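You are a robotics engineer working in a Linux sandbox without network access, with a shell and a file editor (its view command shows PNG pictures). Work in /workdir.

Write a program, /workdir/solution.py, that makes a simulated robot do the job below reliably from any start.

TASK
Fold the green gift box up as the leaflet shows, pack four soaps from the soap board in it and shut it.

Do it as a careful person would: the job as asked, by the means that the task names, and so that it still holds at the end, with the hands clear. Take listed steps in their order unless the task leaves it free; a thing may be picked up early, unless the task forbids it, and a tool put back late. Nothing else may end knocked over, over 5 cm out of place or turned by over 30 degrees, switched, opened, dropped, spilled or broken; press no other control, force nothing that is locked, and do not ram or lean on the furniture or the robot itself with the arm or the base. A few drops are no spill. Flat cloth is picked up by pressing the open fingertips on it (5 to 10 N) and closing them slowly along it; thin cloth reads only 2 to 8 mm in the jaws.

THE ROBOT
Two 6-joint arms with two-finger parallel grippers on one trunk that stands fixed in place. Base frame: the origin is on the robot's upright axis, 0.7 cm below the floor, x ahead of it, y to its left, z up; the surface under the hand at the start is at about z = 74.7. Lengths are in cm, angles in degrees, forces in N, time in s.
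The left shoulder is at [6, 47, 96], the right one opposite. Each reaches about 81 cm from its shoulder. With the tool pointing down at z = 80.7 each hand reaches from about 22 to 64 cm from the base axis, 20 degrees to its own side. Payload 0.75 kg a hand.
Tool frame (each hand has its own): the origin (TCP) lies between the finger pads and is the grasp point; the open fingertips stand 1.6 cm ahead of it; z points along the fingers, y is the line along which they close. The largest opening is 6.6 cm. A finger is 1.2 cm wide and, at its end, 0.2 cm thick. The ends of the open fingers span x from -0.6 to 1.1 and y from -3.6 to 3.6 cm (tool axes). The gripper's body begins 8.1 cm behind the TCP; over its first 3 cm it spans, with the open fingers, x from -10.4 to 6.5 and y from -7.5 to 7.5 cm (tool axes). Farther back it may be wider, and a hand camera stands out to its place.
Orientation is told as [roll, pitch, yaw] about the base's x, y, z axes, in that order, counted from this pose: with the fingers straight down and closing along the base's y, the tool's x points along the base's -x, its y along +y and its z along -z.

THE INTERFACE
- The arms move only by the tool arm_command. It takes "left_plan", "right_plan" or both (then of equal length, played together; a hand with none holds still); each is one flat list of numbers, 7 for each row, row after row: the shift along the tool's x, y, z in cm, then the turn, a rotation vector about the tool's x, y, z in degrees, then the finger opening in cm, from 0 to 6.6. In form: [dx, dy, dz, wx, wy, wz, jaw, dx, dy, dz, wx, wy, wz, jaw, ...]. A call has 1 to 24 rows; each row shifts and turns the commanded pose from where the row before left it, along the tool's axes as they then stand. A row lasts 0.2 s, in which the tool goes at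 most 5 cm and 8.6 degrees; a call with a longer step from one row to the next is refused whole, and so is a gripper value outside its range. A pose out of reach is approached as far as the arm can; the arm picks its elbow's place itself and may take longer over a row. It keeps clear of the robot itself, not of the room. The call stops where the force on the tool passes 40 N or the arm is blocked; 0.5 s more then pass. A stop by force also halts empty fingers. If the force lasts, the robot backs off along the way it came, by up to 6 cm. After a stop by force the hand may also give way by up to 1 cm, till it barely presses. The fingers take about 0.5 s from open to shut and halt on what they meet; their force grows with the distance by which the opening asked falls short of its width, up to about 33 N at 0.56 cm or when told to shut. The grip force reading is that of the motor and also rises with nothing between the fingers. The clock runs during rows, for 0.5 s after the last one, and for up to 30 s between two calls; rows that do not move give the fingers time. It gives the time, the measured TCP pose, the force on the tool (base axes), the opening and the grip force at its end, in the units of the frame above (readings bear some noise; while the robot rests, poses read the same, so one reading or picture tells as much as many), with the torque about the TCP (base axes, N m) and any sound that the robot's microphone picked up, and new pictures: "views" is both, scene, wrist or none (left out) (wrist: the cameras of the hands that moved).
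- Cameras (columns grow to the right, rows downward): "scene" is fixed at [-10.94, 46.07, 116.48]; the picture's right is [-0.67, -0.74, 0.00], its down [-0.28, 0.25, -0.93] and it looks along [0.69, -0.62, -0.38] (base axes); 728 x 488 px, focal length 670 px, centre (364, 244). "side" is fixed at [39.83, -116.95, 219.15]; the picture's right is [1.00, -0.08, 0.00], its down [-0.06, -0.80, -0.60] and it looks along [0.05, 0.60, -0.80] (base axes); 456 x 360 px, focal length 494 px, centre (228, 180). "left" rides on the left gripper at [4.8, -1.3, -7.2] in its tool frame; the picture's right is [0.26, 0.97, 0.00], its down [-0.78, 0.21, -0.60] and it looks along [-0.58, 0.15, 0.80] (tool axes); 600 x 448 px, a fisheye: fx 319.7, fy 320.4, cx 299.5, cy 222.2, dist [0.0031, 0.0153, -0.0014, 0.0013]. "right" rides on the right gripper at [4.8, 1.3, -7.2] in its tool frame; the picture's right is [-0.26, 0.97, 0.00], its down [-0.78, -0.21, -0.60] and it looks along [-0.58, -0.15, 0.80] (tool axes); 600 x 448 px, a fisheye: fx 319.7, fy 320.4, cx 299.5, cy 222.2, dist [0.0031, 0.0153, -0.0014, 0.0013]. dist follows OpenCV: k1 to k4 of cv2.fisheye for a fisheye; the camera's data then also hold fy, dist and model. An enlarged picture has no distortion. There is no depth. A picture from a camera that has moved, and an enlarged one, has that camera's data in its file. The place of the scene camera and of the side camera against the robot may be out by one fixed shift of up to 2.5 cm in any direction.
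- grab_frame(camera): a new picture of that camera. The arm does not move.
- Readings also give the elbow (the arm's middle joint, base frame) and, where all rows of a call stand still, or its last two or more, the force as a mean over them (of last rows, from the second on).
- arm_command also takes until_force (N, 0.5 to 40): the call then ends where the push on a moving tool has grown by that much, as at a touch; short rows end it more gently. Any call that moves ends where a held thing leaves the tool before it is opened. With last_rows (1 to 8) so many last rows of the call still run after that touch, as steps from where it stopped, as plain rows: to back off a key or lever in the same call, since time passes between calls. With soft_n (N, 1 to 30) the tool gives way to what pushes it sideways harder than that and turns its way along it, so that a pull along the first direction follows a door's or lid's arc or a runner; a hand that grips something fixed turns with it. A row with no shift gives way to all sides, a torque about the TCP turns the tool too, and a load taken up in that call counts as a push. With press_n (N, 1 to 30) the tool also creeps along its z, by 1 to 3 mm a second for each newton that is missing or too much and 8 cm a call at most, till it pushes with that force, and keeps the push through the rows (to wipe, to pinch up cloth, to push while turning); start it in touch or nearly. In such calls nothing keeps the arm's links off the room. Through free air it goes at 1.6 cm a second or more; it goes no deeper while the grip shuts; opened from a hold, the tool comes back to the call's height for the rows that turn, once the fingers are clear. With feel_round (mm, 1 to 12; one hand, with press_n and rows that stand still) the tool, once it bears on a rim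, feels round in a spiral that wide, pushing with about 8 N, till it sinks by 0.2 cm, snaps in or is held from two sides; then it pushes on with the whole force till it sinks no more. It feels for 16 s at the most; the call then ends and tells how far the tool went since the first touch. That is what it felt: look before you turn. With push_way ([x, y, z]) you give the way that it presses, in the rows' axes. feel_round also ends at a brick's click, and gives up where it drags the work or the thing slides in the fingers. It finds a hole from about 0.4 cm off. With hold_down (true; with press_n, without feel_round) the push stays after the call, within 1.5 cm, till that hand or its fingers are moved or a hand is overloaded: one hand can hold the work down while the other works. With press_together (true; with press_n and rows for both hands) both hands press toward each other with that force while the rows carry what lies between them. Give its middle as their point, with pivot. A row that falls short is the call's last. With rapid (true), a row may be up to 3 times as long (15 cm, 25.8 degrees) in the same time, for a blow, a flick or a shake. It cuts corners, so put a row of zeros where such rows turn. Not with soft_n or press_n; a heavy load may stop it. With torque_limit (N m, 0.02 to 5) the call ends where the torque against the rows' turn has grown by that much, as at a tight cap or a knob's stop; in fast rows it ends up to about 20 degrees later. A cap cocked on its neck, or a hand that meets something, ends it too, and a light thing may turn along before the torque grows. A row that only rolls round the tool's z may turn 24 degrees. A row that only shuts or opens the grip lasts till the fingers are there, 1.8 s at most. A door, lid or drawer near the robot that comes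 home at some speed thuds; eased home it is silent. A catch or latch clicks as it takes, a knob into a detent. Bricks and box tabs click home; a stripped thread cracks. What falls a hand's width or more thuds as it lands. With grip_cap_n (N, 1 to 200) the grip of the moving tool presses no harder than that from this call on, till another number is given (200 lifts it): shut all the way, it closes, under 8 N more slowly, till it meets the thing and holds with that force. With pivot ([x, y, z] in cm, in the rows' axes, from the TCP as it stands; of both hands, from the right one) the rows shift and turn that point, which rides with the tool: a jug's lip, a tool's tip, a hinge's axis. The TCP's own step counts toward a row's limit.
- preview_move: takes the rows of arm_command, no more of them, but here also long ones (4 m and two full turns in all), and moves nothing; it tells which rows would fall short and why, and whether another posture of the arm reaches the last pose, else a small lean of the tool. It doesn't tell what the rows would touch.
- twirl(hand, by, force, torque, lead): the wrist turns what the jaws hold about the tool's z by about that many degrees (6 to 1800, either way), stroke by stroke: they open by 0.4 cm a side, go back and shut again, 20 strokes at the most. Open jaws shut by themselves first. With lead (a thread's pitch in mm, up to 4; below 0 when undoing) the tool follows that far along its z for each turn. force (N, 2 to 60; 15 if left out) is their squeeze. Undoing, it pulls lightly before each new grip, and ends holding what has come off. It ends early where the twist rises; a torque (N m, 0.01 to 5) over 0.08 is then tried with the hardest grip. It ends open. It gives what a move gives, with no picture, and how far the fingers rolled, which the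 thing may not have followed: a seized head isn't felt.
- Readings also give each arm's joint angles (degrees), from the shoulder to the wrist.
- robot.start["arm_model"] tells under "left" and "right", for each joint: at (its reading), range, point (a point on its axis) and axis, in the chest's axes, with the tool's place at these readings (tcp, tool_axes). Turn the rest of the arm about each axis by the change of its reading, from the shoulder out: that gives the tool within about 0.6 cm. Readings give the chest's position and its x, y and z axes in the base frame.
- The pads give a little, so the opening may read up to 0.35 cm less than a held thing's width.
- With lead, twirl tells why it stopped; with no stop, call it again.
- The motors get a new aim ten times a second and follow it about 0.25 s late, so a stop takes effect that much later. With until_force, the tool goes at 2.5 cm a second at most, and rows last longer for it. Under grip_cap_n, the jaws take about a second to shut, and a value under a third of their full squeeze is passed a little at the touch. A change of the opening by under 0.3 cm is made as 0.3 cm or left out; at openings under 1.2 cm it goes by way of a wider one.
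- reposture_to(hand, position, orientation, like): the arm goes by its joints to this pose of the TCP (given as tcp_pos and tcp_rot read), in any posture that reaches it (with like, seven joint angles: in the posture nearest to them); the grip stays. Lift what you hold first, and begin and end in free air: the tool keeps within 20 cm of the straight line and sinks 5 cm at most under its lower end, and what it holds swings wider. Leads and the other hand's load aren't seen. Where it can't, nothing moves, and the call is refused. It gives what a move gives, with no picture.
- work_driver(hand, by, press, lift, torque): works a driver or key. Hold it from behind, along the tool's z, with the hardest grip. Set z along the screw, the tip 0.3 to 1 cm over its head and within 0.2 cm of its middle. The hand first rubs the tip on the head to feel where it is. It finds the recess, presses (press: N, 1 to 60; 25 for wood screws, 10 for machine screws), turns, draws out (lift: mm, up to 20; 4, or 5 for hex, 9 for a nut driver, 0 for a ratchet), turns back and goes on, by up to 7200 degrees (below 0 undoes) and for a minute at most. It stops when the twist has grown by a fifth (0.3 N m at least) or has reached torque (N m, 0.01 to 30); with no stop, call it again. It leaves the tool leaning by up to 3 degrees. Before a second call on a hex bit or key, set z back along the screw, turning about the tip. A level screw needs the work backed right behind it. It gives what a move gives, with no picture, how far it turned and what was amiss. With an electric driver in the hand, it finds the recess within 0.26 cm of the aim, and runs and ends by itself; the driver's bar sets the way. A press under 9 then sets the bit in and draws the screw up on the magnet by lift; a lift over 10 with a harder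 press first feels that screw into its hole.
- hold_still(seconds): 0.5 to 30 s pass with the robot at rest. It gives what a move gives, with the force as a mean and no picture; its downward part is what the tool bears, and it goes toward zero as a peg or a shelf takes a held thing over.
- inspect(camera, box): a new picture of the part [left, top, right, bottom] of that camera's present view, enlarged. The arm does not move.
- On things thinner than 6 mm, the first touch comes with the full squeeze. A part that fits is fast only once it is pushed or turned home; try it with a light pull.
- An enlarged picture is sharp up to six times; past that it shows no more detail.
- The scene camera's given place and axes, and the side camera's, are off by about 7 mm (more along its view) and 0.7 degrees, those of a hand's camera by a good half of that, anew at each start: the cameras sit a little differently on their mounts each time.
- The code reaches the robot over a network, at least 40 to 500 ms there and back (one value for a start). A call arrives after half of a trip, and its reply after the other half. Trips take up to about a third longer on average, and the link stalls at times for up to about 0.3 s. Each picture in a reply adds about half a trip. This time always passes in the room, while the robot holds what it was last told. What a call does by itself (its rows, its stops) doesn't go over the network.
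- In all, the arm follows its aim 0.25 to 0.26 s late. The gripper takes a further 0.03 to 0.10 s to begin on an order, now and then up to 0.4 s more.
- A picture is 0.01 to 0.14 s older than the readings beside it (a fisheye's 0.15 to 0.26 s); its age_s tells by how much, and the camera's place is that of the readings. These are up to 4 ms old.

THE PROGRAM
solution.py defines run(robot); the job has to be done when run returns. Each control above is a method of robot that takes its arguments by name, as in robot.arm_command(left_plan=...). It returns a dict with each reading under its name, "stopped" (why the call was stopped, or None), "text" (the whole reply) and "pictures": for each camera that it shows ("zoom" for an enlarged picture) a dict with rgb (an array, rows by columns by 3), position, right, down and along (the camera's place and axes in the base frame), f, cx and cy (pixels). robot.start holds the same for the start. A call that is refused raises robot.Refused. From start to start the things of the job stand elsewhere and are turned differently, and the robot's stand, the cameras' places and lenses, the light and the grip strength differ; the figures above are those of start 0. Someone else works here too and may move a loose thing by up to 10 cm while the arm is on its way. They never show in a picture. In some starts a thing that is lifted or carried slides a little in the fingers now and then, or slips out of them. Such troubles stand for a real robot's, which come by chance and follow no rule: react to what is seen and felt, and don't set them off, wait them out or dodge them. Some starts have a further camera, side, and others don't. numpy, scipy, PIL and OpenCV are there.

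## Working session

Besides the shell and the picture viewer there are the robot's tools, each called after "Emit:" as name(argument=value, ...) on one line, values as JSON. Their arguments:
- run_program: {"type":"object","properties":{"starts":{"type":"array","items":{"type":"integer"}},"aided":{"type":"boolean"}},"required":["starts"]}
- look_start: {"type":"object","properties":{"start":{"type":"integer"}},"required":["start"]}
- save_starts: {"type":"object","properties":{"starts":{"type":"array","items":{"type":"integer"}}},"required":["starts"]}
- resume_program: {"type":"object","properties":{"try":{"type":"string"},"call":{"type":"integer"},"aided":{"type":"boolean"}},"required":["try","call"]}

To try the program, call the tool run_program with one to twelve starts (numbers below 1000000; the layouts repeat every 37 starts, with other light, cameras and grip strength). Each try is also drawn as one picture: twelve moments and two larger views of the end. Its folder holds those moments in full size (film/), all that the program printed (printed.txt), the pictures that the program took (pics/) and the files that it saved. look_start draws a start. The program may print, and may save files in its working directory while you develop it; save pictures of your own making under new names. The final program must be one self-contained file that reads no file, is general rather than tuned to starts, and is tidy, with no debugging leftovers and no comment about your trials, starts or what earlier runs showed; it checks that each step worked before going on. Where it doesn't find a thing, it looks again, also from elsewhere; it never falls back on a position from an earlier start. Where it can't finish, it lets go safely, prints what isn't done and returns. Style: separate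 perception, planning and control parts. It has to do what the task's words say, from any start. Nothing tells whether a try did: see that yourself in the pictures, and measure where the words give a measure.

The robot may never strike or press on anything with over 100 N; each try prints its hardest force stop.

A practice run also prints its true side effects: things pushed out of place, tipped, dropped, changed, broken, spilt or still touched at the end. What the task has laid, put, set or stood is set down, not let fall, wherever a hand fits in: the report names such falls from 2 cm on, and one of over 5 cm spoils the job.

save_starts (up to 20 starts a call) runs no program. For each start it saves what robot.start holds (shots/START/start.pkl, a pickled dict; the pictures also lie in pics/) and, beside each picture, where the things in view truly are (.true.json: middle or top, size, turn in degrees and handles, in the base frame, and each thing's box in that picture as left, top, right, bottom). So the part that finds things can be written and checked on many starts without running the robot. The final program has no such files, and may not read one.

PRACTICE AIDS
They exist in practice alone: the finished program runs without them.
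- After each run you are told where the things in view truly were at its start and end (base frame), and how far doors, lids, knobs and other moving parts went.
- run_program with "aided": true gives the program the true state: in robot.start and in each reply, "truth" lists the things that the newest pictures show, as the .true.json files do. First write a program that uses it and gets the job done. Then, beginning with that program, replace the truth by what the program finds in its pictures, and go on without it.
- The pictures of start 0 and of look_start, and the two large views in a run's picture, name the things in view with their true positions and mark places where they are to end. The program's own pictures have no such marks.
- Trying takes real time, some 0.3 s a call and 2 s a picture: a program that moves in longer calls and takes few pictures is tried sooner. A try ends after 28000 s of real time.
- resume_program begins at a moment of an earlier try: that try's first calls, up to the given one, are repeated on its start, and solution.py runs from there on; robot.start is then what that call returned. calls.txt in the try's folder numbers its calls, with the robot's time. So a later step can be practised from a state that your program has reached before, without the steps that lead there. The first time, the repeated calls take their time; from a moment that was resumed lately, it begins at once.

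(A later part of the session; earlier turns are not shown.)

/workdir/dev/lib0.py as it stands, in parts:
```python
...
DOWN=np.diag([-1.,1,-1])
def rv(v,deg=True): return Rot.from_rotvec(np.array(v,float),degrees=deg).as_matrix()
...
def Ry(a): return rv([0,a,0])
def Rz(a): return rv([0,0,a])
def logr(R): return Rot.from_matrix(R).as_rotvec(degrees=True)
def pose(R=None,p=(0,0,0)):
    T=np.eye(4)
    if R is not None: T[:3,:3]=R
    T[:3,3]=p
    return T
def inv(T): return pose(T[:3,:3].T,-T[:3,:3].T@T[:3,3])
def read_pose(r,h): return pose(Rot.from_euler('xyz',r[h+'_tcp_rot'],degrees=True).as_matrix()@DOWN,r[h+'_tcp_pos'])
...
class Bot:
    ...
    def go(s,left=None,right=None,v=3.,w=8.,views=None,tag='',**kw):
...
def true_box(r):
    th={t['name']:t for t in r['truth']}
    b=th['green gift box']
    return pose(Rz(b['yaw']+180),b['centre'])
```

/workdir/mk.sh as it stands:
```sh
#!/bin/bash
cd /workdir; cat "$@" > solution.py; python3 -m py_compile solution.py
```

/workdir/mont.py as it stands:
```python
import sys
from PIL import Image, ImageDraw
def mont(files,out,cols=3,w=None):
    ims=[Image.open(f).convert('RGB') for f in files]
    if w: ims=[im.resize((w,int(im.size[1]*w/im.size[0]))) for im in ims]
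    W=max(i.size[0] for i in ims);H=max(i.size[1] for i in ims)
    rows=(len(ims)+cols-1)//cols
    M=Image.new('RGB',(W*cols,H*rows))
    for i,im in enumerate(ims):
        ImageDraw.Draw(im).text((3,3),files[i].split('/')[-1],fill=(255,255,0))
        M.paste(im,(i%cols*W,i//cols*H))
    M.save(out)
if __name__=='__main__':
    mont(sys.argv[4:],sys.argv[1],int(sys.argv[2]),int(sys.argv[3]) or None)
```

Emit:
run_program(starts=[4], aided=true)

```text
start 4: the program ran to its end; ended at 19 s after 13 calls; force stops 0; side effects: none; picture: runs/004_start4/film.png
truly, at the start (base frame, cm): green gift box middle [42.7, -7.5, 74.9], turned 177.0 degrees; soap middle [38.5, 33.1, 76.6], turned -148.0 degrees; green gift box inside top [42.7, -7.6, 75.1], turned 177.0 degrees; soap middle [47.3, 20.7, 76.6], turned -147.0 degrees; soap middle [42.3, 26.4, 76.6], turned -144.0 degrees; soap middle [33.5, 38.8, 76.6], turned -143.0 degrees; green gift box right front ear middle [30.9, 4.0, 74.9], turned to -0.0 degrees (shut 90.0, open 0.0); green gift box right side middle [30.3, -6.8, 74.9], turned to 0.0 degrees (shut 90.0, open 0.0); green gift box front wall middle [43.3, 3.4, 74.9], turned to -0.0 degrees (shut 90.0, open 0.0); green gift box wall top middle [43.5, 6.5, 74.9], turned to -0.0 degrees (shut 90.0, open 0.0); green gift box inner wall middle [43.7, 9.6, 74.9], turned to -0.0 degrees (shut 90.0, open 0.0); green gift box right back ear middle [29.7, -17.5, 74.9], turned to 0.0 degrees (shut 90.0, open 0.0); green gift box back wall middle [42.0, -18.4, 74.9], turned to -0.0 degrees (shut 90.0, open 0.0); green gift box left front ear middle [55.7, 2.5, 74.9], turned to -0.0 degrees (shut 90.0, open 0.0); green gift box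 left side middle [55.1, -8.2, 74.9], turned to 0.0 degrees (shut 90.0, open 0.0); soap board middle [40.4, 29.7, 75.2], turned -145.0 degrees
truly, at the end (base frame, cm): green gift box middle [42.7, -7.5, 74.9], turned 177.0 degrees; soap middle [38.5, 33.1, 76.6], turned -148.0 degrees; green gift box inside top [42.7, -7.6, 75.1], turned 177.0 degrees; soap middle [47.3, 20.7, 76.6], turned -147.0 degrees; soap middle [42.3, 26.4, 76.6], turned -144.0 degrees; soap middle [33.5, 38.8, 76.6], turned -143.0 degrees; green gift box lid middle [41.4, -28.8, 74.9], turned to 0.0 degrees (shut 90.0, open 0.0); green gift box lid flap middle [40.9, -38.7, 74.9], turned to 0.0 degrees (shut 90.0, open 0.0); green gift box right lid wing middle [30.1, -28.5, 74.9], turned to 0.0 degrees (shut 90.0, open 0.0); green gift box back wall middle [42.0, -18.4, 74.9], turned to -0.0 degrees (shut 90.0, open 0.0); green gift box left lid wing middle [52.7, -29.8, 74.9], turned to 0.0 degrees (shut 90.0, open 0.0); green gift box right back ear middle [29.7, -17.5, 74.9], turned to 0.0 degrees (shut 90.0, open 0.0); green gift box left back ear middle [54.4, -18.9, 74.9], turned to 0.0 degrees (shut 90.0, open 0.0); soap board middle [40.4, 29.7, 75.2], turned -145.0 degrees; green gift box right side middle [30.3, -6.8, 74.9], turned to 0.0 degrees (shut 90.0, open 0.0); green gift box left side middle [55.1, -8.2, 74.9], turned to 0.0 degrees (shut 90.0, open 0.0)
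truly, parts that move: green gift box right front ear turns from 90 (shut) to 0 (open) degrees: -0 at the start, -0 to -0 on the way, -0 at the end; green gift box right side turns from 90 (shut) to 0 (open) degrees: 0 at the start, 0 to 0 on the way, 0 at the end; green gift box front wall turns from 90 (shut) to 0 (open) degrees: -0 at the start, -0 to -0 on the way, -0 at the end; green gift box wall top turns from 90 (shut) to 0 (open) degrees: -0 at the start, -0 to -0 on the way, -0 at the end; green gift box inner wall turns from 90 (shut) to 0 (open) degrees: -0 at the start, -0 to -0 on the way, -0 at the end; green gift box right back ear turns from 90 (shut) to 0 (open) degrees: 0 at the start, 0 to 0 on the way, 0 at the end; green gift box back wall turns from 90 (shut) to 0 (open) degrees: -0 at the start, -0 to -0 on the way, -0 at the end; green gift box left front ear turns from 90 (shut) to 0 (open) degrees: -0 at the start, -0 to -0 on the way, -0 at the end
w': -148.0, 'tilt': 0, 'foot_top_z': [75.6, 77.6]}, {'name': 'green gift box inside', 'top': [42.7, -7.6, 75.1], 'size': [16.6, 12.6], 'yaw': 177.0}, {'name': 'soap', 'centre': [47.3, 20.7, 76.6], 'size': [6.8, 4.4, 2.0], 'yaw': -147.0, 'tilt': 0, 'foot_top_z': [75.6, 77.6]}, {'name': 'soap', 'centre': [42.3, 26.4, 76.6], 'size': [6.8, 4.4, 2.0], 'yaw': -144.0, 'tilt': 0, 'foot_top_z': [75.6, 77.6]}, {'name': 'soap', 'centre': [33.5, 38.8, 76.6], 'size': [6.8, 4.4, 2.0], 'yaw': -143.0, 'tilt': 0, 'foot_top_z': [75.6, 77.6]}, {'name': 'green gift box lid', 'centre': [41.4, -28.8, 74.9], 'moves': 'turns', 'axis': [-1.0, 0.06, 0.0], 'pivot': [41.9, -21.1, 74.9], 'now': 0.0, 'shut_open': [90.0, 0.0]}, {'name': 'green gift box lid flap', 'centre': [40.9, -38.7, 74.9], 'handles': [[40.8, -40.3, 74.9]],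 'moves': 'turns', 'axis': [-1.0, 0.06, 0.0], 'pivot': [41.0, -36.4, 74.9], 'now': 0.0, 'shut_open': [90.0, 0.0]}, {'name': 'green gift box right lid wing', 'centre': [30.1, -28.5, 74.9], 'handles': [[28.3, -29.7, 74.9]], 'moves': 'turns', 'axis': [0.06, 1.0, 0.0], 'pivot': [32.3, -28.2, 74.9], 'now': 0.0, 'shut_open': [90.0, 0.0]}, {'name': 'green gift box back wall', 'centre': [42.0, -18.4, 74.9], 'moves': 'turns', 'axis': [-1.0, 0.06, 0.0], 'pivot': [42.2, -15.6, 74.9], 'now': -0.0, 'shut_open': [90.0, 0.0]}, {'name': 'green gift box left lid wing', 'centre': [52.7, -29.8, 74.9], 'handles': [[54.4, -31.2, 74.9]], 'moves': 'turns', 'axis': [-0.06, -1.0, 0.0], 'pivot': [50.6, -29.3, 74.9], 'now': 0.0, 'shut_open': [90.0, 0.0]}, {'name': 'green gift box right back ear', 'centre': [29.7, -17.5, 74.9], 'handles': [[30.0, -19.8, 74.9]], 'moves': 'turns', 'axis': [-1.0, 0.06, 0.0], 'pivot': [29.8, -14.6, 74.9], 'now': 0.0, 'shut_open': [90.0, 0.0]}, {'name': 'green gift box left back ear', 'centre': [54.4, -18.9, 74.9], 'handles': [[53.2, -21.1, 74.9]], 'moves': 'turns', 'axis': [-1.0, 0.06, 0.0], 'pivot': [54.7, -16.0, 74.9], 'now': 0.0, 'shut_open': [90.0, 0.0]}, {'name': 'soap board', 'centre': [40.4, 29.7, 75.2], 'size': [13.0, 30.0, 0.8], 'yaw': -145.0, 'tilt': 0, 'foot_top_z': [74.8, 75.6]}, {'name': 'green gift box right side', 'centre': [30.3, -6.8, 74.9], 'moves': 'turns', 'axis': [0.06, 1.0, 0.0], 'pivot': [33.0, -6.9, 74.9], 'now': 0.0, 'shut_open': [90.0, 0.0]}, {'name': 'green gift box left side', 'centre': [55.1, -8.2, 74.9], 'moves': 'turns', 'axis': [-0.06, -1.0, 0.0], 'pivot': [52.3, -8.0, 74.9], 'now': 0.0, 'shut_open': [90.0, 0.0]}], 'pictures': {}}
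```

```bash
cd /workdir; cut -c1-420 runs/004_start4/printed.txt; python3 mont.py pics/m.png 3 0 runs/004_start4/pics/*zoom.png runs/004_start4/pics/0{03,07,11}_right.png
```

```text
1  r p [ 39.85 -29.74  92.34] e [-0.15  0.26 -0.66] er [ 0.3  1.4 -0.4] F [6.8, 4.4, -1.2] gap 6.6 0.2
     box[42.7, -7.5, 74.9] -3.0 t0
2  r p [ 39.86 -29.88  92.36] e [-0.14  0.12 -0.64] er [ 0.2  1.4 -0.4] F [6.6, 5.1, -0.8] gap 6.6 0.0
     box[42.7, -7.5, 74.9] -3.0 t0
3  r p [ 39.86 -29.88  92.36] e [-0.14  0.12 -0.64] er [ 0.2  1.4 -0.4] F [6.8, 4.5, 0.6] gap 6.6 0.1
     box[42.7, -7.5, 74.9] -3.0 t0
4  r p [ 39.87 -29.9   92.34] e [-0.13  0.1  -0.66] er [ 0.2  1.3 -0. ] F [3.8, 1.6, -1.8] gap 0.0 26.3
     box[42.7, -7.5, 74.9] -3.0 t0
5  r p [ 39.87 -29.9   92.34] e [-0.13  0.1  -0.66] er [ 0.2  1.3 -0. ] F [3.2, 2.4, -1.7] gap 0.0 25.7
     box[42.7, -7.5, 74.9] -3.0 t0
6  r p [ 39.87 -29.9   92.34] e [-0.13  0.1  -0.66] er [ 0.2  1.3 -0. ] F [3.9, 2.5, -1.9] gap 0.0 25.6
     box[42.7, -7.5, 74.9] -3.0 t0
7  r p [ 39.9  -29.86  92.37] e [-0.1   0.14 -0.63] er [0.3 1.3 0.8] F [7.7, 3.4, 0.3] gap 0.0 25.8
     box[42.7, -7.5, 74.9] -3.0 t0
8  r p [ 39.9  -29.85  92.37] e [-0.1   0.15 -0.63] er [0.3 1.3 0.7] F [6.9, 2.6, -0.3] gap 0.0 25.1
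     box[42.7, -7.5, 74.9] -3.0 t0
9  r p [ 39.9  -29.85  92.37] e [-0.1   0.15 -0.63] er [0.3 1.3 0.7] F [6.3, 3.7, -1.2] gap 0.0 25.3
     box[42.7, -7.5, 74.9] -3.0 t0
clock: 14.6
left_tcp_pos: [37.97, 34.87, 104.59]
left_tcp_rot: [0.1, 0.6, 0.0]
left_wrist_force: [0.2, 0.0, 0.3]
left_moment: [-0.06, -0.05, 0.01]
left_finger_gap: 6.6
left_finger_force: 0.1
left_joint angles: [20.7, -2.9, 0.0, 96.1, 0.1, 87.4, 20.7]
left_elbow: [10.11, 45.4, 126.28]
right_tcp_pos: [39.9, -29.86, 92.37]
right_tcp_rot: [-0.3, 16.3, -23.2]
right_wrist_force: [7.7, 3.4, 0.3]
right_moment: [-0.05, 0.08, 0.02]
right_finger_gap: 0.0
right_finger_force: 25.8
right_joint angles: [21.0, 16.5, 0.0, 96.2, 11.3, 79.6, 40.9]
right_elbow: [19.31, -41.9, 123.12]
right joints allow a turn about the tool's z of: [130.0, -210.0]
chest position: [0.02, 0.01, 96.0]
chest axes: [[1.0, 0.0, 0.0], [0.0, 1.0, 0.0], [0.0, 0.0, 1.0]]
['stopped', 'text', 'clock', 'left_tcp_pos', 'left_tcp_rot', 'left_wrist_force', 'left_moment', 'left_finger_gap', 'left_finger_force', 'left_joint angles', 'left_elbow', 'right_tcp_pos', 'right_tcp_rot', 'right_wrist_force', 'right_moment', 'right_finger_gap', 'right_finger_force', 'right_joint angles', 'right_elbow', "right joints allow a turn about the tool's z of", 'chest position', 'chest axes', 'truth', 'pictur
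{'stopped': None, 'text': 'right hand would fall short: row 2 (row 2: the arm is stretched; short by 29.3 cm and 0.0 degrees; no clear posture reaches the last pose from here)', 'right hand would fall short': 'row 2 (row 2: the arm is stretched; short by 29.3 cm and 0.0 degrees; no clear posture reaches the last pose from here)', 'truth': [{'name': 'green gift box', 'centre': [42.7, -7.5, 74.9], 'size': [19.3, 16.3, 
Traceback (most recent call last):
  File "/workdir/mont.py", line 14, in <module>
    mont(sys.argv[4:],sys.argv[1],int(sys.argv[2]),int(sys.argv[3]) or None)
    ~~~~^^^^^^^^^^^^^^^^^^^^^^^^^^^^^^^^^^^^^^^^^^^^^^^^^^^^^^^^^^^^^^^^^^^^
  File "/workdir/mont.py", line 4, in mont
    ims=[Image.open(f).convert('RGB') for f in files]
         ~~~~~~~~~~^^^
    fp = builtins.open(filename, "rb")
FileNotFoundError: [Errno 2] No such file or directory: 'runs/004_start4/pics/007_right.png'
```

View /workdir/pics/m.png

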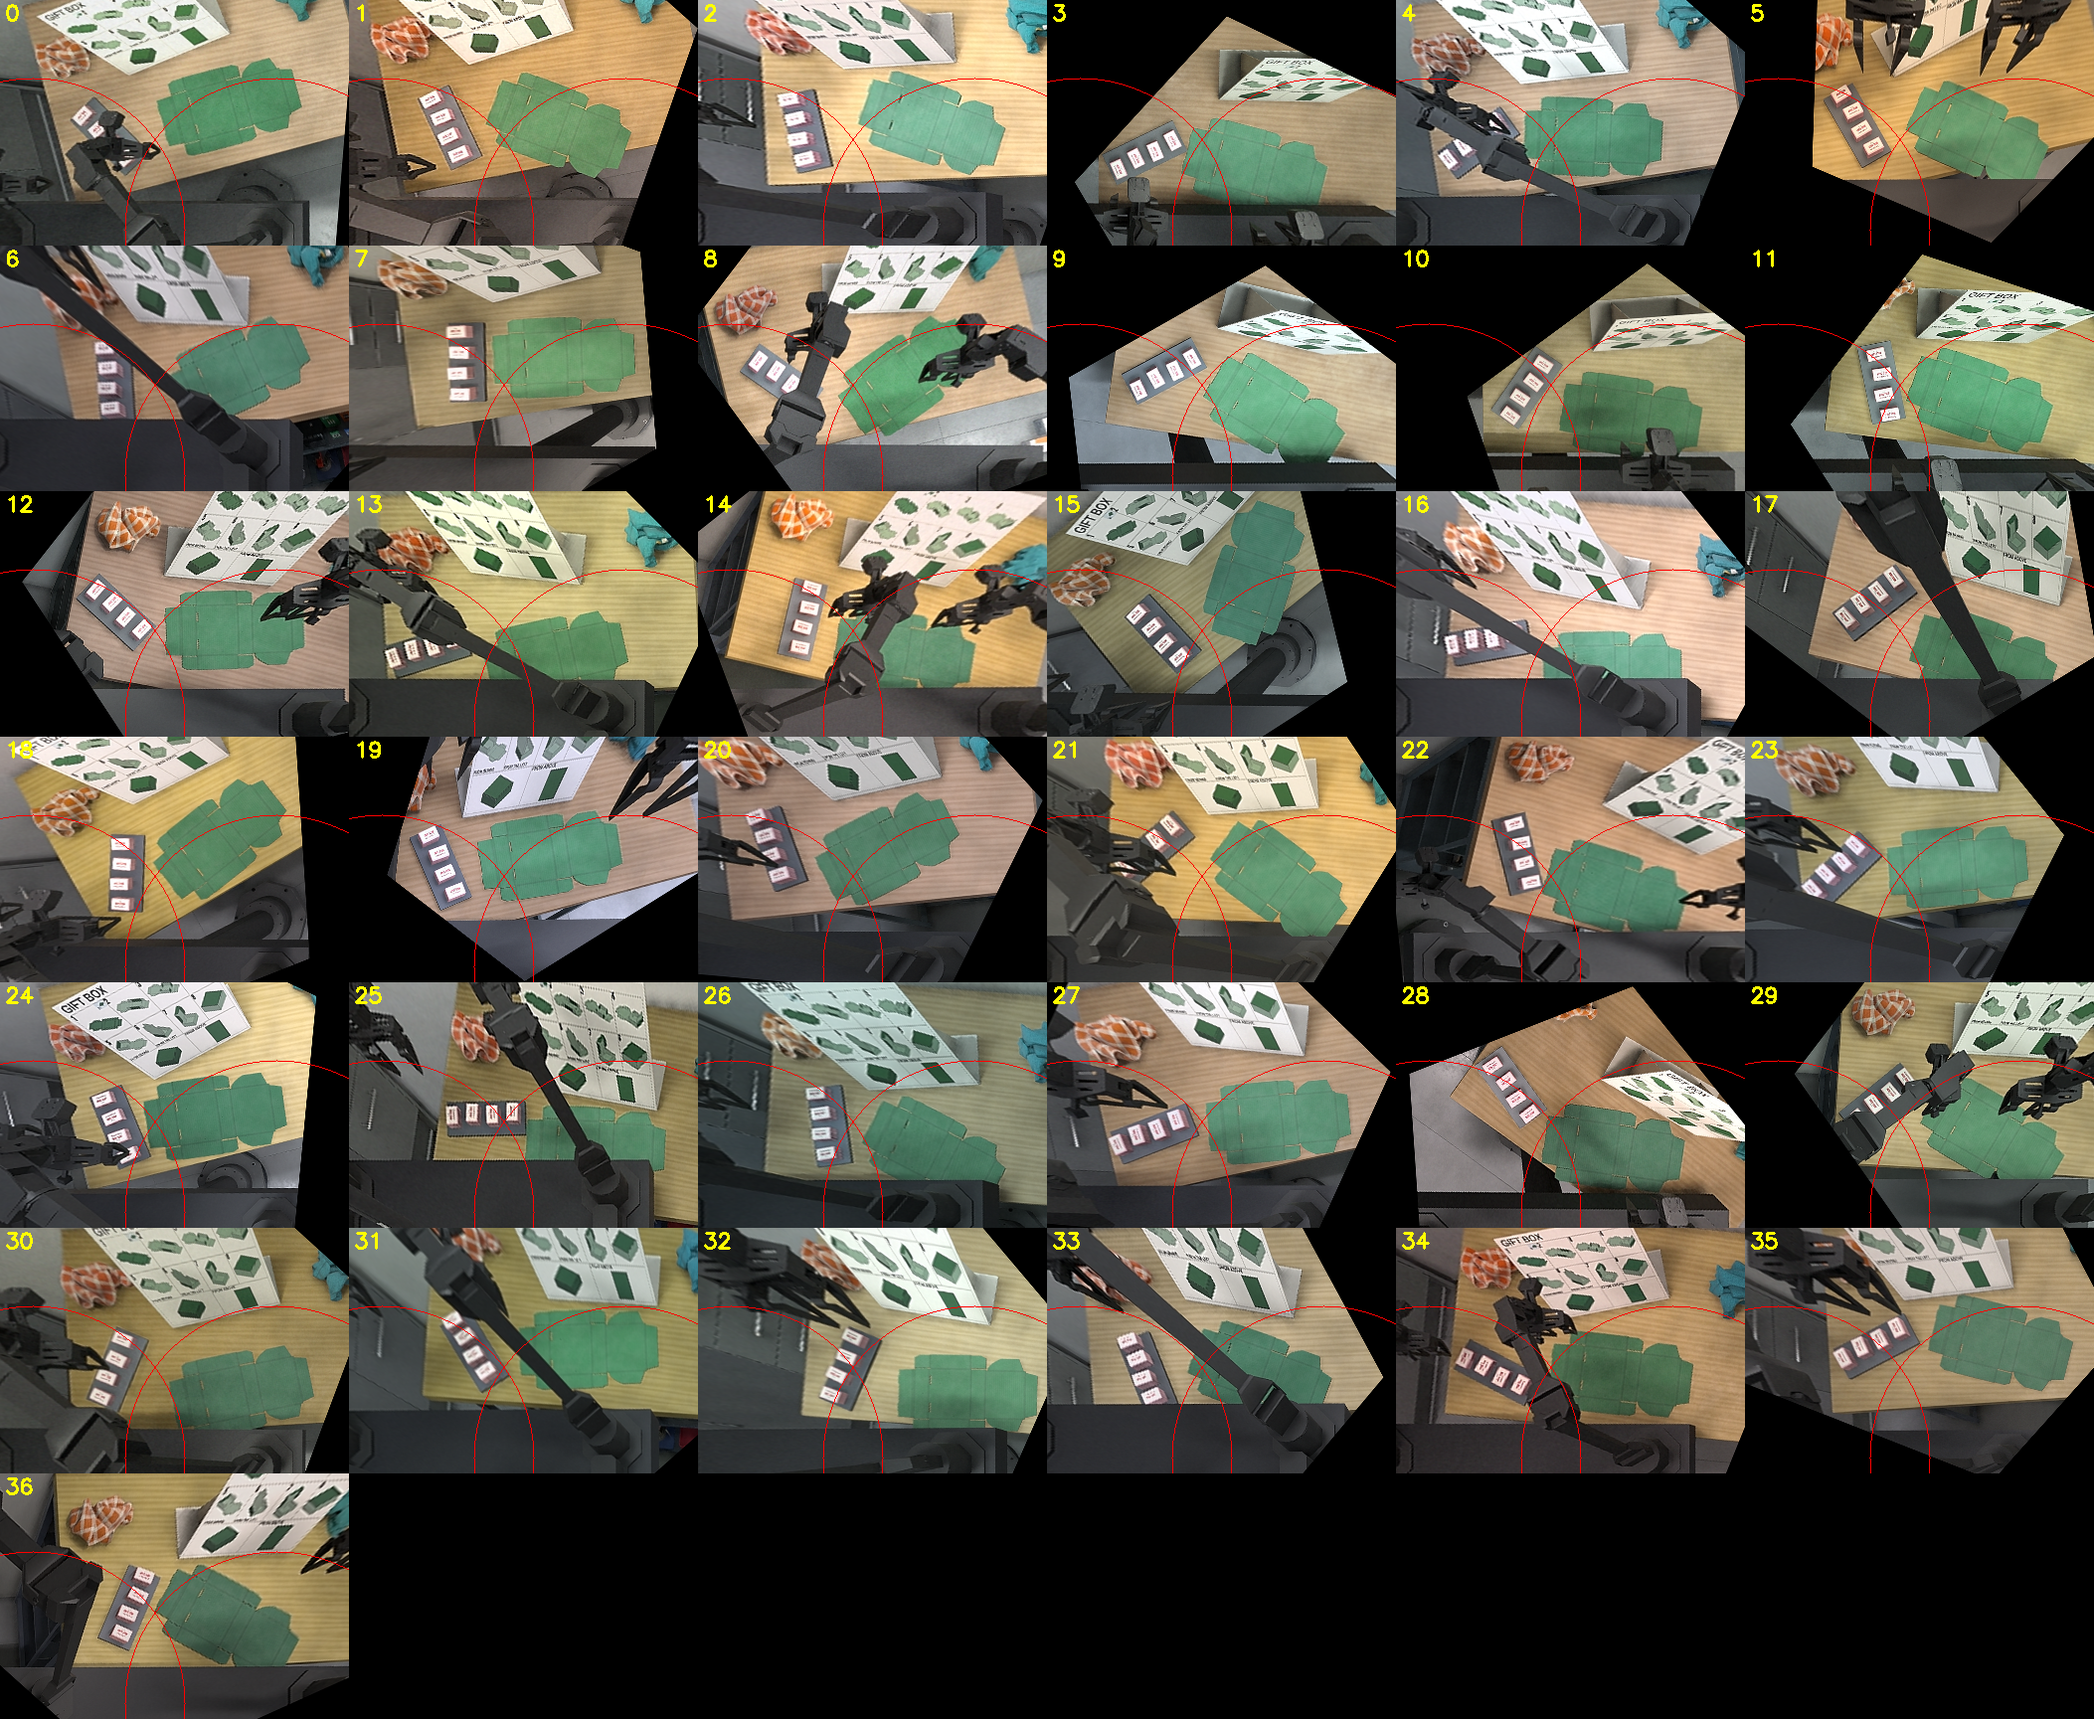

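```bash
cd /workdir; rm pics/m.png; ls runs/004_start4/pics | grep png | tr '\n' ' '; python3 mont.py pics/m.png 3 0 runs/004_start4/pics/*zoom.png runs/004_start4/pics/00[1-9]_right.png
```

```text
000_left.png 000_right.png 000_scene.png 000_side.png 003_right.png 005_zoom.png 008_right.png 009_zoom.png 013_right.png 015_zoom.png 
```

View /workdir/pics/m.png

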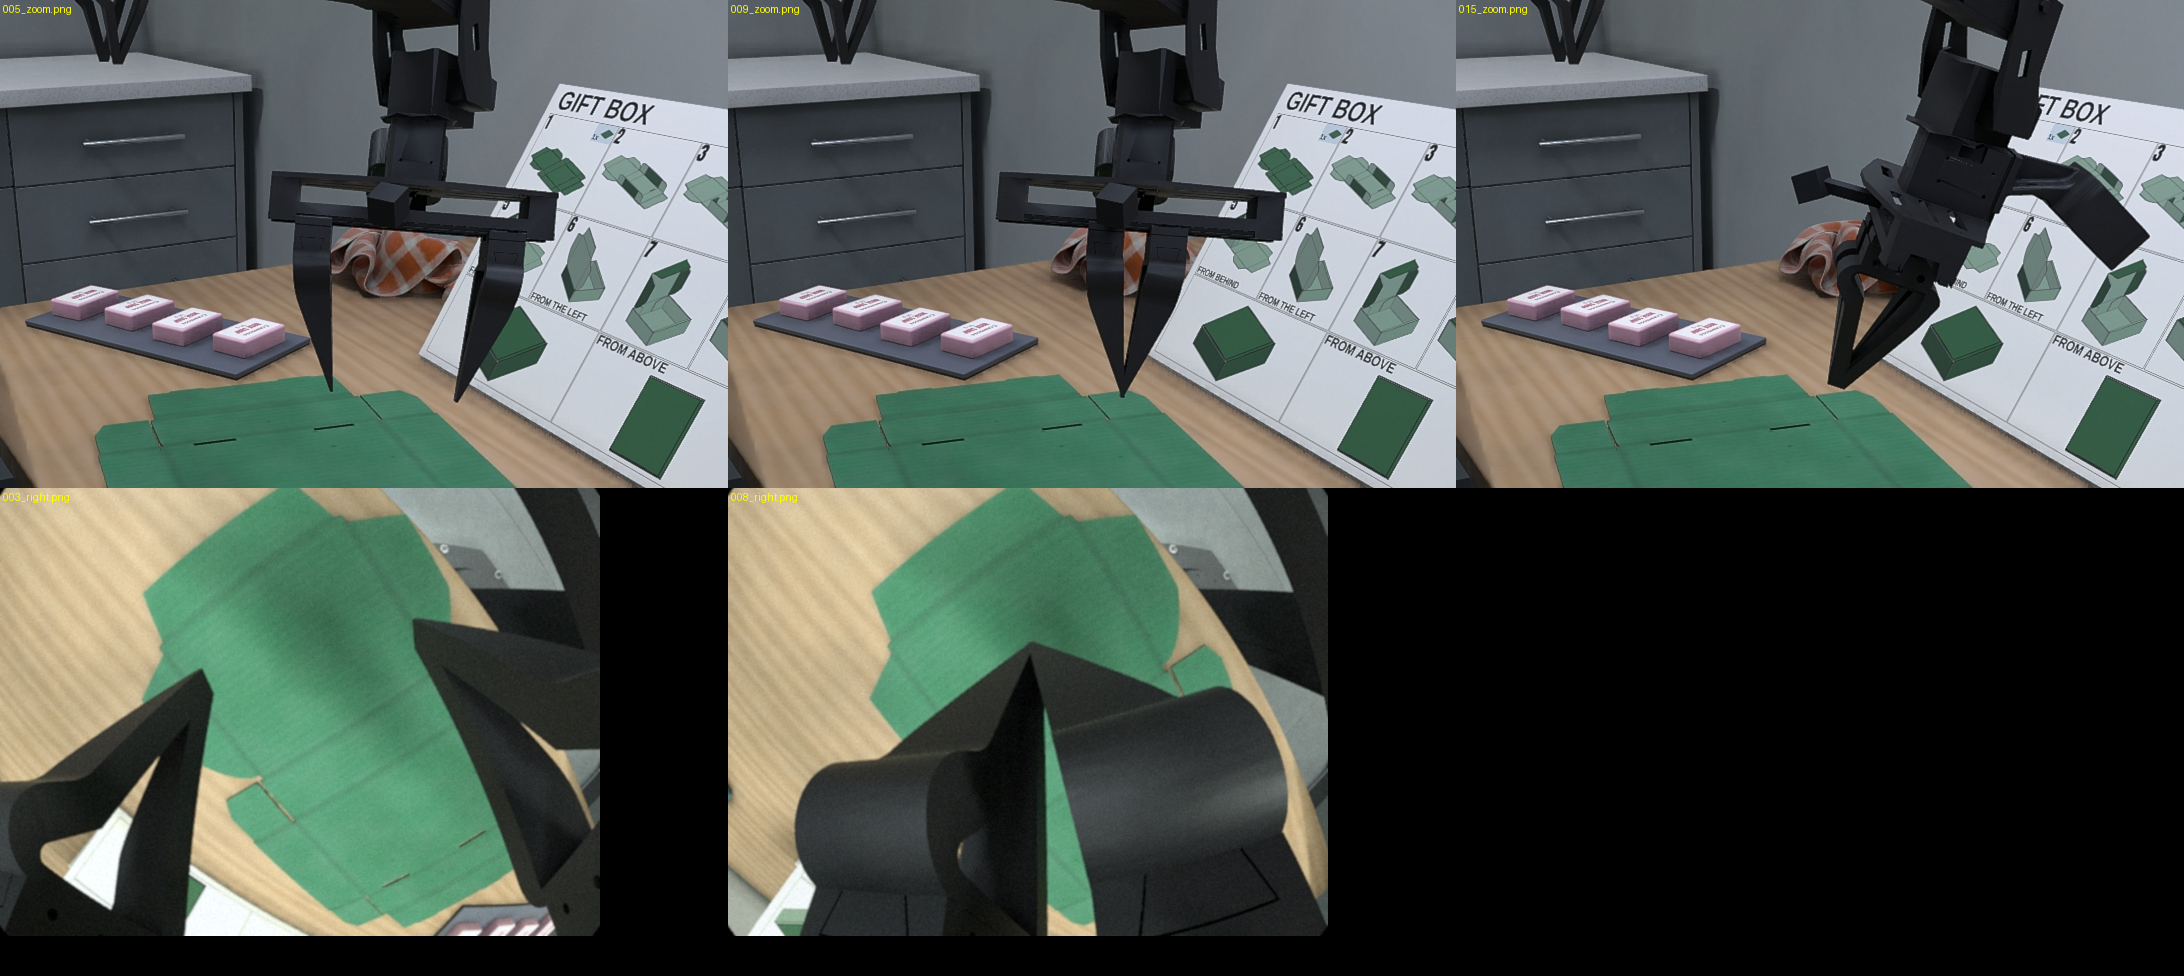

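```bash
cd /workdir
cat >> dev/lib0.py <<'E'
import pickle,builtins
_log=open('log.txt','w')
def print(*a): builtins.print(*a,file=_log,flush=True)
def keep(r,name): pickle.dump({k:v for k,v in r.items() if k!='text'},open(name+'.pkl','wb'))
E
cat > dev/e.py <<'E'
def run(robot):
    b=Bot(robot); B=true_box(robot.start)
    rng=np.random.default_rng(1)
    keep(robot.start,'s00')
    for i in range(1,31):
        while True:
            p=(B@[rng.uniform(-10,6),rng.uniform(-25,10),rng.uniform(9,20),1])[:3]
            R=rv([*rng.uniform(-25,25,2),0])@Rz(rng.uniform(-60,140))@Ry(15)@DOWN
            w=p-20*R[:,2]
            if 28<np.linalg.norm((w-[6,-47,96])[:2]) and np.linalg.norm(w-[6,-47,96])<58 and w[0]<B[0,3]+10 and p[0]>28: break
        r=b.go(right=(pose(R,p),6.6))
        r=b.go(right=(pose(R,p),6.6),views='wrist')
        keep(r,'s%02d'%i)
E
./mk.sh dev/lib0.py dev/e.py
```

```text
(no output)
```

Emit:
run_program(starts=[4,27], aided=true)

```text
start 4: the program ran to its end; ended at 124 s after 60 calls; force stops 0; side effects: none; picture: runs/005_start4/film.png
truly, at the start (base frame, cm): green gift box middle [42.7, -7.5, 74.9], turned 177.0 degrees; soap middle [38.5, 33.1, 76.6], turned -148.0 degrees; green gift box inside top [42.7, -7.6, 75.1], turned 177.0 degrees; soap middle [47.3, 20.7, 76.6], turned -147.0 degrees; soap middle [42.3, 26.4, 76.6], turned -144.0 degrees; soap middle [33.5, 38.8, 76.6], turned -143.0 degrees; green gift box right front ear middle [30.9, 4.0, 74.9], turned to -0.0 degrees (shut 90.0, open 0.0); green gift box right side middle [30.3, -6.8, 74.9], turned to 0.0 degrees (shut 90.0, open 0.0); green gift box front wall middle [43.3, 3.4, 74.9], turned to -0.0 degrees (shut 90.0, open 0.0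); green gift box wall top middle [43.5, 6.5, 74.9], turned to -0.0 degrees (shut 90.0, open 0.0); green gift box inner wall middle [43.7, 9.6, 74.9], turned to -0.0 degrees (shut 90.0, open 0.0); green gift box right back ear middle [29.7, -17.5, 74.9], turned to 0.0 degrees (shut 90.0, open 0.0); green gift box back wall middle [42.0, -18.4, 74.9], turned to -0.0 degrees (shut 90.0, open 0.0); green gift box left front ear middle [55.7, 2.5, 74.9], turned to -0.0 degrees (shut 90.0, open 0.0); green gift box left side middle [55.1, -8.2, 74.9], turned to 0.0 degrees (shut 90.0, open 0.0); soap board middle [40.4, 29.7, 75.2], turned -145.0 degrees
truly, at the end (base frame, cm): green gift box middle [42.7, -7.5, 74.9], turned 177.0 degrees; soap middle [38.5, 33.1, 76.6], turned -148.0 degrees; green gift box inside top [42.7, -7.6, 75.1], turned 177.0 degrees; soap middle [47.3, 20.7, 76.6], turned -147.0 degrees; soap middle [42.3, 26.4, 76.6], turned -144.0 degrees; soap middle [33.5, 38.8, 76.6], turned -143.0 degrees; green gift box left back ear middle [54.4, -18.9, 74.9], turned to 0.0 degrees (shut 90.0, open 0.0); green gift box back wall middle [42.0, -18.4, 74.9], turned to -0.0 degrees (shut 90.0, open 0.0); green gift box left side middle [55.1, -8.2, 74.9], turned to 0.0 degrees (shut 90.0, open 0.0); green gift box left lid wing middle [52.7, -29.8, 74.9], turned to 0.0 degrees (shut 90.0, open 0.0); green gift box lid middle [41.4, -28.8, 74.9], turned to 0.0 degrees (shut 90.0, open 0.0); green gift box right back ear middle [29.7, -17.5, 74.9], turned to 0.0 degrees (shut 90.0, open 0.0); green gift box left front ear middle [55.7, 2.5, 74.9], turned to -0.0 degrees (shut 90.0, open 0.0); green gift box front wall middle [43.3, 3.4, 74.9], turned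 to -0.0 degrees (shut 90.0, open 0.0); green gift box right side middle [30.3, -6.8, 74.9], turned to 0.0 degrees (shut 90.0, open 0.0); gift box leaflet middle [74.7, -6.8, 88.0], turned -85.0 degrees
truly, parts that move: green gift box right front ear turns from 90 (shut) to 0 (open) degrees: -0 at the start, -0 to -0 on the way, -0 at the end; green gift box right side turns from 90 (shut) to 0 (open) degrees: 0 at the start, 0 to 0 on the way, 0 at the end; green gift box front wall turns from 90 (shut) to 0 (open) degrees: -0 at the start, -0 to -0 on the way, -0 at the end; green gift box wall top turns from 90 (shut) to 0 (open) degrees: -0 at the start, -0 to -0 on the way, -0 at the end; green gift box inner wall turns from 90 (shut) to 0 (open) degrees: -0 at the start, -0 to -0 on the way, -0 at the end; green gift box right back ear turns from 90 (shut) to 0 (open) degrees: 0 at the start, 0 to 0 on the way, 0 at the end; green gift box back wall turns from 90 (shut) to 0 (open) degrees: -0 at the start, -0 to -0 on the way, -0 at the end; green gift box left front ear turns from 90 (shut) to 0 (open) degrees: -0 at the start, -0 to -0 on the way, -0 at the end

start 27: the program ran to its end; ended at 96 s after 60 calls; force stops 0; side effects: none; picture: runs/005_start27/film.png
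truly, at the start (base frame, cm): green gift box middle [41.7, -25.2, 74.1], turned -175.0 degrees; soap middle [41.7, 3.5, 75.8], turned -161.0 degrees; green gift box inside top [41.7, -25.4, 74.3], turned -175.0 degrees; soap middle [32.7, 24.4, 75.8], turned -157.0 degrees; soap middle [38.2, 10.3, 75.8], turned -158.0 degrees; soap middle [36.2, 17.7, 75.8], turned -162.0 degrees; green gift box front wall middle [40.6, -14.3, 74.1], turned to -0.0 degrees (shut 90.0, open 0.0); green gift box wall top middle [40.4, -11.3, 74.1], turned to -0.0 degrees (shut 90.0, open 0.0); green gift box right front ear middle [28.3, -15.7, 74.1], turned to -0.0 degrees (shut 90.0, open 0.0); green gift box right side middle [29.3, -26.4, 74.1], turned to 0.0 degrees (shut 90.0, open 0.0); green gift box inner wall middle [40.1, -8.2, 74.1], turned to -0.0 degrees (shut 90.0, open 0.0); green gift box left front ear middle [53.0, -13.3, 74.1], turned to -0.0 degrees (shut 90.0, open 0.0); green gift box left side middle [54.1, -24.0, 74.1], turned to 0.0 degrees (shut 90.0, open 0.0); green gift box back wall middle [42.7, -36.1, 74.1], turned to -0.0 degrees (shut 90.0, open 0.0); green gift box right back ear middle [30.4, -37.1, 74.1], turned to 0.0 degrees (shut 90.0, open 0.0); soap board middle [37.2, 14.0, 74.4], turned -159.0 degrees
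truly, at the end (base frame, cm): green gift box middle [41.7, -25.2, 74.1], turned -175.0 degrees; soap middle [41.7, 3.5, 75.8], turned -161.0 degrees; green gift box inside top [41.7, -25.4, 74.3], turned -175.0 degrees; soap middle [32.7, 24.4, 75.8], turned -157.0 degrees; soap middle [38.2, 10.3, 75.8], turned -158.0 degrees; soap middle [36.2, 17.7, 75.8], turned -162.0 degrees; green gift box right front ear middle [28.3, -15.7, 74.1], turned to -0.0 degrees (shut 90.0, open 0.0); green gift box front wall middle [40.6, -14.3, 74.1], turned to -0.0 degrees (shut 90.0, open 0.0); green gift box right side middle [29.3, -26.4, 74.1], turned to 0.0 degrees (shut 90.0, open 0.0); green gift box wall top middle [40.4, -11.3, 74.1], turned to -0.0 degrees (shut 90.0, open 0.0); green gift box inner wall middle [40.1, -8.2, 74.1], turned to -0.0 degrees (shut 90.0, open 0.0); green gift box right back ear middle [30.4, -37.1, 74.1], turned to 0.0 degrees (shut 90.0, open 0.0); green gift box left front ear middle [53.0, -13.3, 74.1], turned to -0.0 degrees (shut 90.0, open 0.0); green gift box back wall middle [42.7, -36.1, 74.1], turned to -0.0 degrees (shut 90.0, open 0.0); green gift box left side middle [54.1, -24.0, 74.1], turned to 0.0 degrees (shut 90.0, open 0.0); green gift box left back ear middle [55.1, -34.7, 74.1], turned to 0.0 degrees (shut 90.0, open 0.0)
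truly, parts that move: green gift box front wall turns from 90 (shut) to 0 (open) degrees: -0 at the start, -0 to -0 on the way, -0 at the end; green gift box wall top turns from 90 (shut) to 0 (open) degrees: -0 at the start, -0 to -0 on the way, -0 at the end; green gift box right front ear turns from 90 (shut) to 0 (open) degrees: -0 at the start, -0 to -0 on the way, -0 at the end; green gift box right side turns from 90 (shut) to 0 (open) degrees: 0 at the start, 0 to 0 on the way, 0 at the end; green gift box inner wall turns from 90 (shut) to 0 (open) degrees: -0 at the start, -0 to -0 on the way, -0 at the end; green gift box left front ear turns from 90 (shut) to 0 (open) degrees: -0 at the start, -0 to -0 on the way, -0 at the end; green gift box left side turns from 90 (shut) to 0 (open) degrees: 0 at the start, 0 to 0 on the way, 0 at the end; green gift box back wall turns from 90 (shut) to 0 (open) degrees: -0 at the start, -0 to -0 on the way, -0 at the end
```

```bash
cd /workdir; ls runs/005_start4 | head -8 | tr '\n' ' '; cat > dev/cal1.py <<'E'
import sys,glob,pickle
src=open('/workdir/dev/lib0.py').read().split('import pickle,builtins')[0]; exec(src)
from scipy.optimize import least_squares
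from scipy.ndimage import map_coordinates
HALF=np.array([(0,19.6),(3.8,19.6),(3.8,19.9),(6.95,19.9),(6.95,19.6),(9.05,19.6),(9.3,13.7),(13.9,13.7),(14.95,11.9),(14.95,7.9),(15.15,7.9),(15.15,-7.9),(14.95,-7.9),(14.95,-11.9),(13.9,-13.7),(9.3,-13.7),(9.3,-14.2),(10.6,-14.9),(11.7,-16.1),(12.8,-17.8),(13.7,-19.4),(13.7,-26.4),(9.1,-28.4),(9.1,-29),(8.5,-29),(7.4,-33.7),(0,-33.7)])
def outline(H): return np.vstack([H[1:-1],H[-2:0:-1]*[-1,1]])
def camT(p): 
    R=np.array([p['right'],p['down'],p['along']]).T
    return pose(Rot.from_matrix(R).as_matrix(),p['position'])
def pix(p,C):
    x,y,z=C[...,0],C[...,1],C[...,2]
    r=np.hypot(x,y)+1e-9; th=np.arctan2(r,z); k=p['dist']; td=th*(1+k[0]*th**2+k[1]*th**4+k[2]*th**6+k[3]*th**8)
    return np.stack([p['cx']+p['f']*td*x/r,p['cy']+p['fy']*td*y/r],-1)
def ap(T,P): return P@T[:3,:3].T+T[:3,3]
O=outline(HALF); SI=[];ST=[]
for i in range(len(O)):
    L=np.linalg.norm(O[(i+1)%len(O)]-O[i])
    if L>1:
        for t in np.linspace(.35/L,1-.35/L,int(L/.5)): SI.append(i);ST.append(t)
SI=np.array(SI);ST=np.array(ST)[:,None]
def samples(H):
    O=outline(H);A=O[SI];Bq=O[(SI+1)%len(O)];d=Bq-A;d/=np.linalg.norm(d,axis=1)[:,None]
    return A*(1-ST)+Bq*ST,np.c_[-d[:,1],d[:,0]],d
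def match(p,T,H,rng):
    P,N,D=samples(H); c=inv(T)[:3,3]
    z=np.where(((c[:2]-P)*N).sum(1)>0,-.15,.15)
    P3=np.c_[P,z]; a=pix(p,ap(T,P3)); t=pix(p,ap(T,P3+np.c_[D,0*z]*.05))-a; t/=np.linalg.norm(t,axis=1)[:,None]
    n=np.c_[-t[:,1],t[:,0]]; n*=np.sign(((pix(p,ap(T,P3+np.c_[N,0*z]*.05))-a)*n).sum(1))[:,None]
    im=cv2.GaussianBlur(p['rgb'].astype('f4'),(0,0),.8)
    g=(im[...,1]-im[...,0])/(im[...,1]+im[...,0]+10); v=im.max(2)
    s=np.arange(-rng-4,rng+4.1,.5); Q=a[:,None]+n[:,None]*s[None,:,None]
    f=lambda I:map_coordinates(I,[Q[...,1],Q[...,0]],order=1,cval=0)
    G=f(g);V=f(v);Rr=f(im[...,0])
    ok=(G[:,:-16]>.12)&(G[:,16:]<.08)&(V[:,16:]>90)&(V[:,:-16]>50)
    gr=(Rr[:,9:-7]-Rr[:,7:-9])*ok
    k=(gr*(1-.3*np.abs(s[8:-8])/rng)).argmax(1); i=np.arange(len(k)); good=(gr[i,k]>8)&(k>0)&(k<gr.shape[1]-1)
    k=np.clip(k,1,gr.shape[1]-2); y0,y1,y2=gr[i,k-1],gr[i,k],gr[i,k+1]
    off=s[8:-8][k]+.5*np.clip(.5*(y0-y2)/(y0-2*y1+y2-1e-6),-.5,.5)
    return good,z,a+n*off[:,None],n
def dT(x): return pose(rv(x[3:]),x[:3])
def fit(p,T,H,rs=(50,35,20,10,5,3)):
    for rng in rs:
        good,z,q,n=match(p,T,H,rng);P3=np.c_[samples(H)[0],z][good]
        o=least_squares(lambda x:np.r_[((pix(p,ap(dT(x)@T,P3))-q[good])*n[good]).sum(1),x*[1,1,1,.2,.2,.2]*rng/10],np.zeros(6),loss='cauchy',f_scale=rng/4)
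        T=dT(o.x)@T
    return T,good.sum(),np.sqrt(np.median(o.fun**2))
def truebox(r):
    th={t['name'][15:]:t for t in r['truth']}
    M={'inner wall':(0,17.05),'back wall':(0,-10.93),'right side':(-12.42,0),'left side':(12.42,0),'right front ear':(-12.4,10.76),'right back ear':(-12.4,-10.76),'left front ear':(12.4,10.76),'left back ear':(12.4,-10.76),'':(0,0),'front wall':(0,10.92)}
    A=np.array([M[k] for k in M if k in th]);Bq=np.array([th[k]['centre'][:2] for k in M if k in th])
    th['']=[t for t in r['truth'] if t['name']=='green gift box'][0]
    Bq=np.array([th[k]['centre'][:2] for k in M if k in th])
    a=A-A.mean(0);b=Bq-Bq.mean(0);an=np.degrees(np.arctan2((a[:,0]*b[:,1]-a[:,1]*b[:,0]).sum(),(a*b).sum()))
    return pose(Rz(an),[*(Bq.mean(0)-Rz(an)[:2,:2]@A.mean(0)),(np.mean(th['']['foot_top_z'])+th['']['centre'][2])/2])
if __name__=='__main__':
    data=[]
    for d in sys.argv[1:]:
        rs=[pickle.load(open(f,'rb')) for f in sorted(glob.glob(d+'/s*.pkl'))]
        B=truebox(rs[0])
        for r in rs:
            p=r['pictures']['right'];T,n,e=fit(p,inv(camT(p))@B,HALF)
            data.append(dict(d=d,r=r,p=p,T=T,B=B,n=n,e=e))
    H=HALF.copy()
    for it in range(5):
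        use=[x for x in data if x['n']>70 and x['e']<1]
        ms=[match(x['p'],x['T'],H,4) for x in use]
        def res(h):
            P=samples(HALF+h.reshape(-1,2))[0]
            return np.concatenate([((pix(x['p'],ap(x['T'],np.c_[P,z][g]))-q[g])*n[g]).sum(1) for x,(g,z,q,n) in zip(use,ms)]+[h*5])
        H=HALF+least_squares(res,(H-HALF).ravel(),loss='soft_l1').x.reshape(-1,2)
        for x in data: x['T'],x['n'],x['e']=fit(x['p'],x['T'],H,(6,3))
    print(H.round(2).tolist())
    for x in data:
        C=x['B']@inv(x['T']); M=read_pose(x['r'],'right'); Tt=C@inv(inv(M)@camT(x['p']))
        x['C']=C
    for x in data[::3]:
        C=x['C']; M=read_pose(x['r'],'right'); Tt=C@inv(inv(M)@camT(x['p']))
        print(x['n'],round(x['e'],2),'tcp err',Tt[:3,3]-M[:3,3],'rot',logr(Tt[:3,:3]@M[:3,:3].T),'tool',logr(M[:3,:3].T@Tt[:3,:3]))
    pickle.dump(data,open('/workdir/dev/cal1.pkl','wb'))
E
time python3 dev/cal1.py runs/005_start4 runs/005_start27
```

```text
calls.txt film film.png log.txt pics printed.txt s00.pkl s01.pkl [[0.0, 19.6], [3.8, 19.59], [3.8, 19.89], [6.95, 19.88], [6.95, 19.59], [9.09, 19.59], [9.4, 13.7], [13.95, 13.75], [14.96, 11.73], [14.93, 7.9], [15.13, 7.9], [15.09, -7.9], [14.88, -7.9], [14.89, -11.9], [13.87, -13.92], [9.3, -13.89], [9.25, -14.38], [10.61, -14.84], [11.86, -16.1], [12.88, -17.69], [13.8, -19.52], [13.77, -26.48], [9.08, -28.35], [9.1, -29.0], [8.63, -29.03], [7.48, -33.58], [0.0, -33.7]]
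226 0.09 tcp err [ 0.66 -1.29 -0.2 ] rot [-0.85  2.2   2.05] tool [ 0.86  2.18 -2.07]
166 0.09 tcp err [ 0.36 -0.51 -0.46] rot [-1.38  2.79  0.25] tool [-2.56 -0.98 -1.49]
196 0.09 tcp err [ 0.45 -0.45 -0.37] rot [-0.15  3.01  0.94] tool [-2.67  0.14 -1.67]
210 0.09 tcp err [ 0.32 -0.48 -0.08] rot [2.57 1.84 1.37] tool [-1.54  2.26 -2.1 ]
96 0.1 tcp err [ 0.48 -1.   -0.03] rot [-0.18  3.32  0.17] tool [-0.76  2.72 -1.75]
175 0.07 tcp err [ 0.43 -0.68 -0.13] rot [1.3  2.93 0.99] tool [-1.99  1.84 -1.97]
151 0.1 tcp err [ 0.24 -1.05 -0.19] rot [0.92 1.49 2.08] tool [ 0.65  2.13 -1.55]
168 0.09 tcp err [ 0.59 -0.59 -0.42] rot [-1.49  3.06  0.54] tool [-2.79 -0.68 -1.9 ]
140 0.1 tcp err [ 0.72 -0.54 -0.31] rot [-1.29  2.27  1.29] tool [-2.55  0.12 -1.39]
115 0.1 tcp err [ 0.56 -0.71 -0.16] rot [1.15 2.12 1.98] tool [-1.69  1.81 -1.91]
165 0.1 tcp err [-0.35 -0.65 -0.29] rot [0.82 2.44 2.78] tool [-1.44  1.95 -2.91]
111 0.13 tcp err [ 0.87  0.51 -0.12] rot [-1.23 -2.73  0.05] tool [ 2.08 -2.14  0.24]
198 0.12 tcp err [-0.32  0.33 -0.27] rot [-2.81 -0.2  -0.2 ] tool [-1.37  2.47  0.13]
122 0.11 tcp err [ 0.21  0.94 -0.  ] rot [-0.42 -1.99  0.34] tool [ 1.94  0.58 -0.42]
133 0.11 tcp err [ 0.37  0.4  -0.24] rot [-1.85 -1.31 -0.35] tool [ 2.29  0.05 -0.12]
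81 0.07 tcp err [ 1.1   0.36 -0.  ] rot [-2.14 -2.8   0.54] tool [ 2.92 -1.75  1.06]
80 0.08 tcp err [ 0.52  0.92 -0.01] rot [-1.23 -2.64  0.86] tool [2.68 1.26 0.67]
129 0.07 tcp err [-0.23  0.46 -0.26] rot [-2.18 -1.94 -1.  ] tool [0.43 2.93 0.84]
121 0.08 tcp err [ 0.01  0.92 -0.12] rot [-1.36 -1.02  0.28] tool [ 1.11  1.12 -0.69]
103 0.12 tcp err [ 0.38 -0.32 -0.86] rot [-4.07 -1.73  0.18] tool [ 3.26 -1.9   2.3 ]
130 0.1 tcp err [ 0.56  0.23 -0.35] rot [-3.26 -2.01  0.22] tool [2.96 1.82 1.64]
real	0m25.638s
user	0m28.290s
sys	0m0.743s
```

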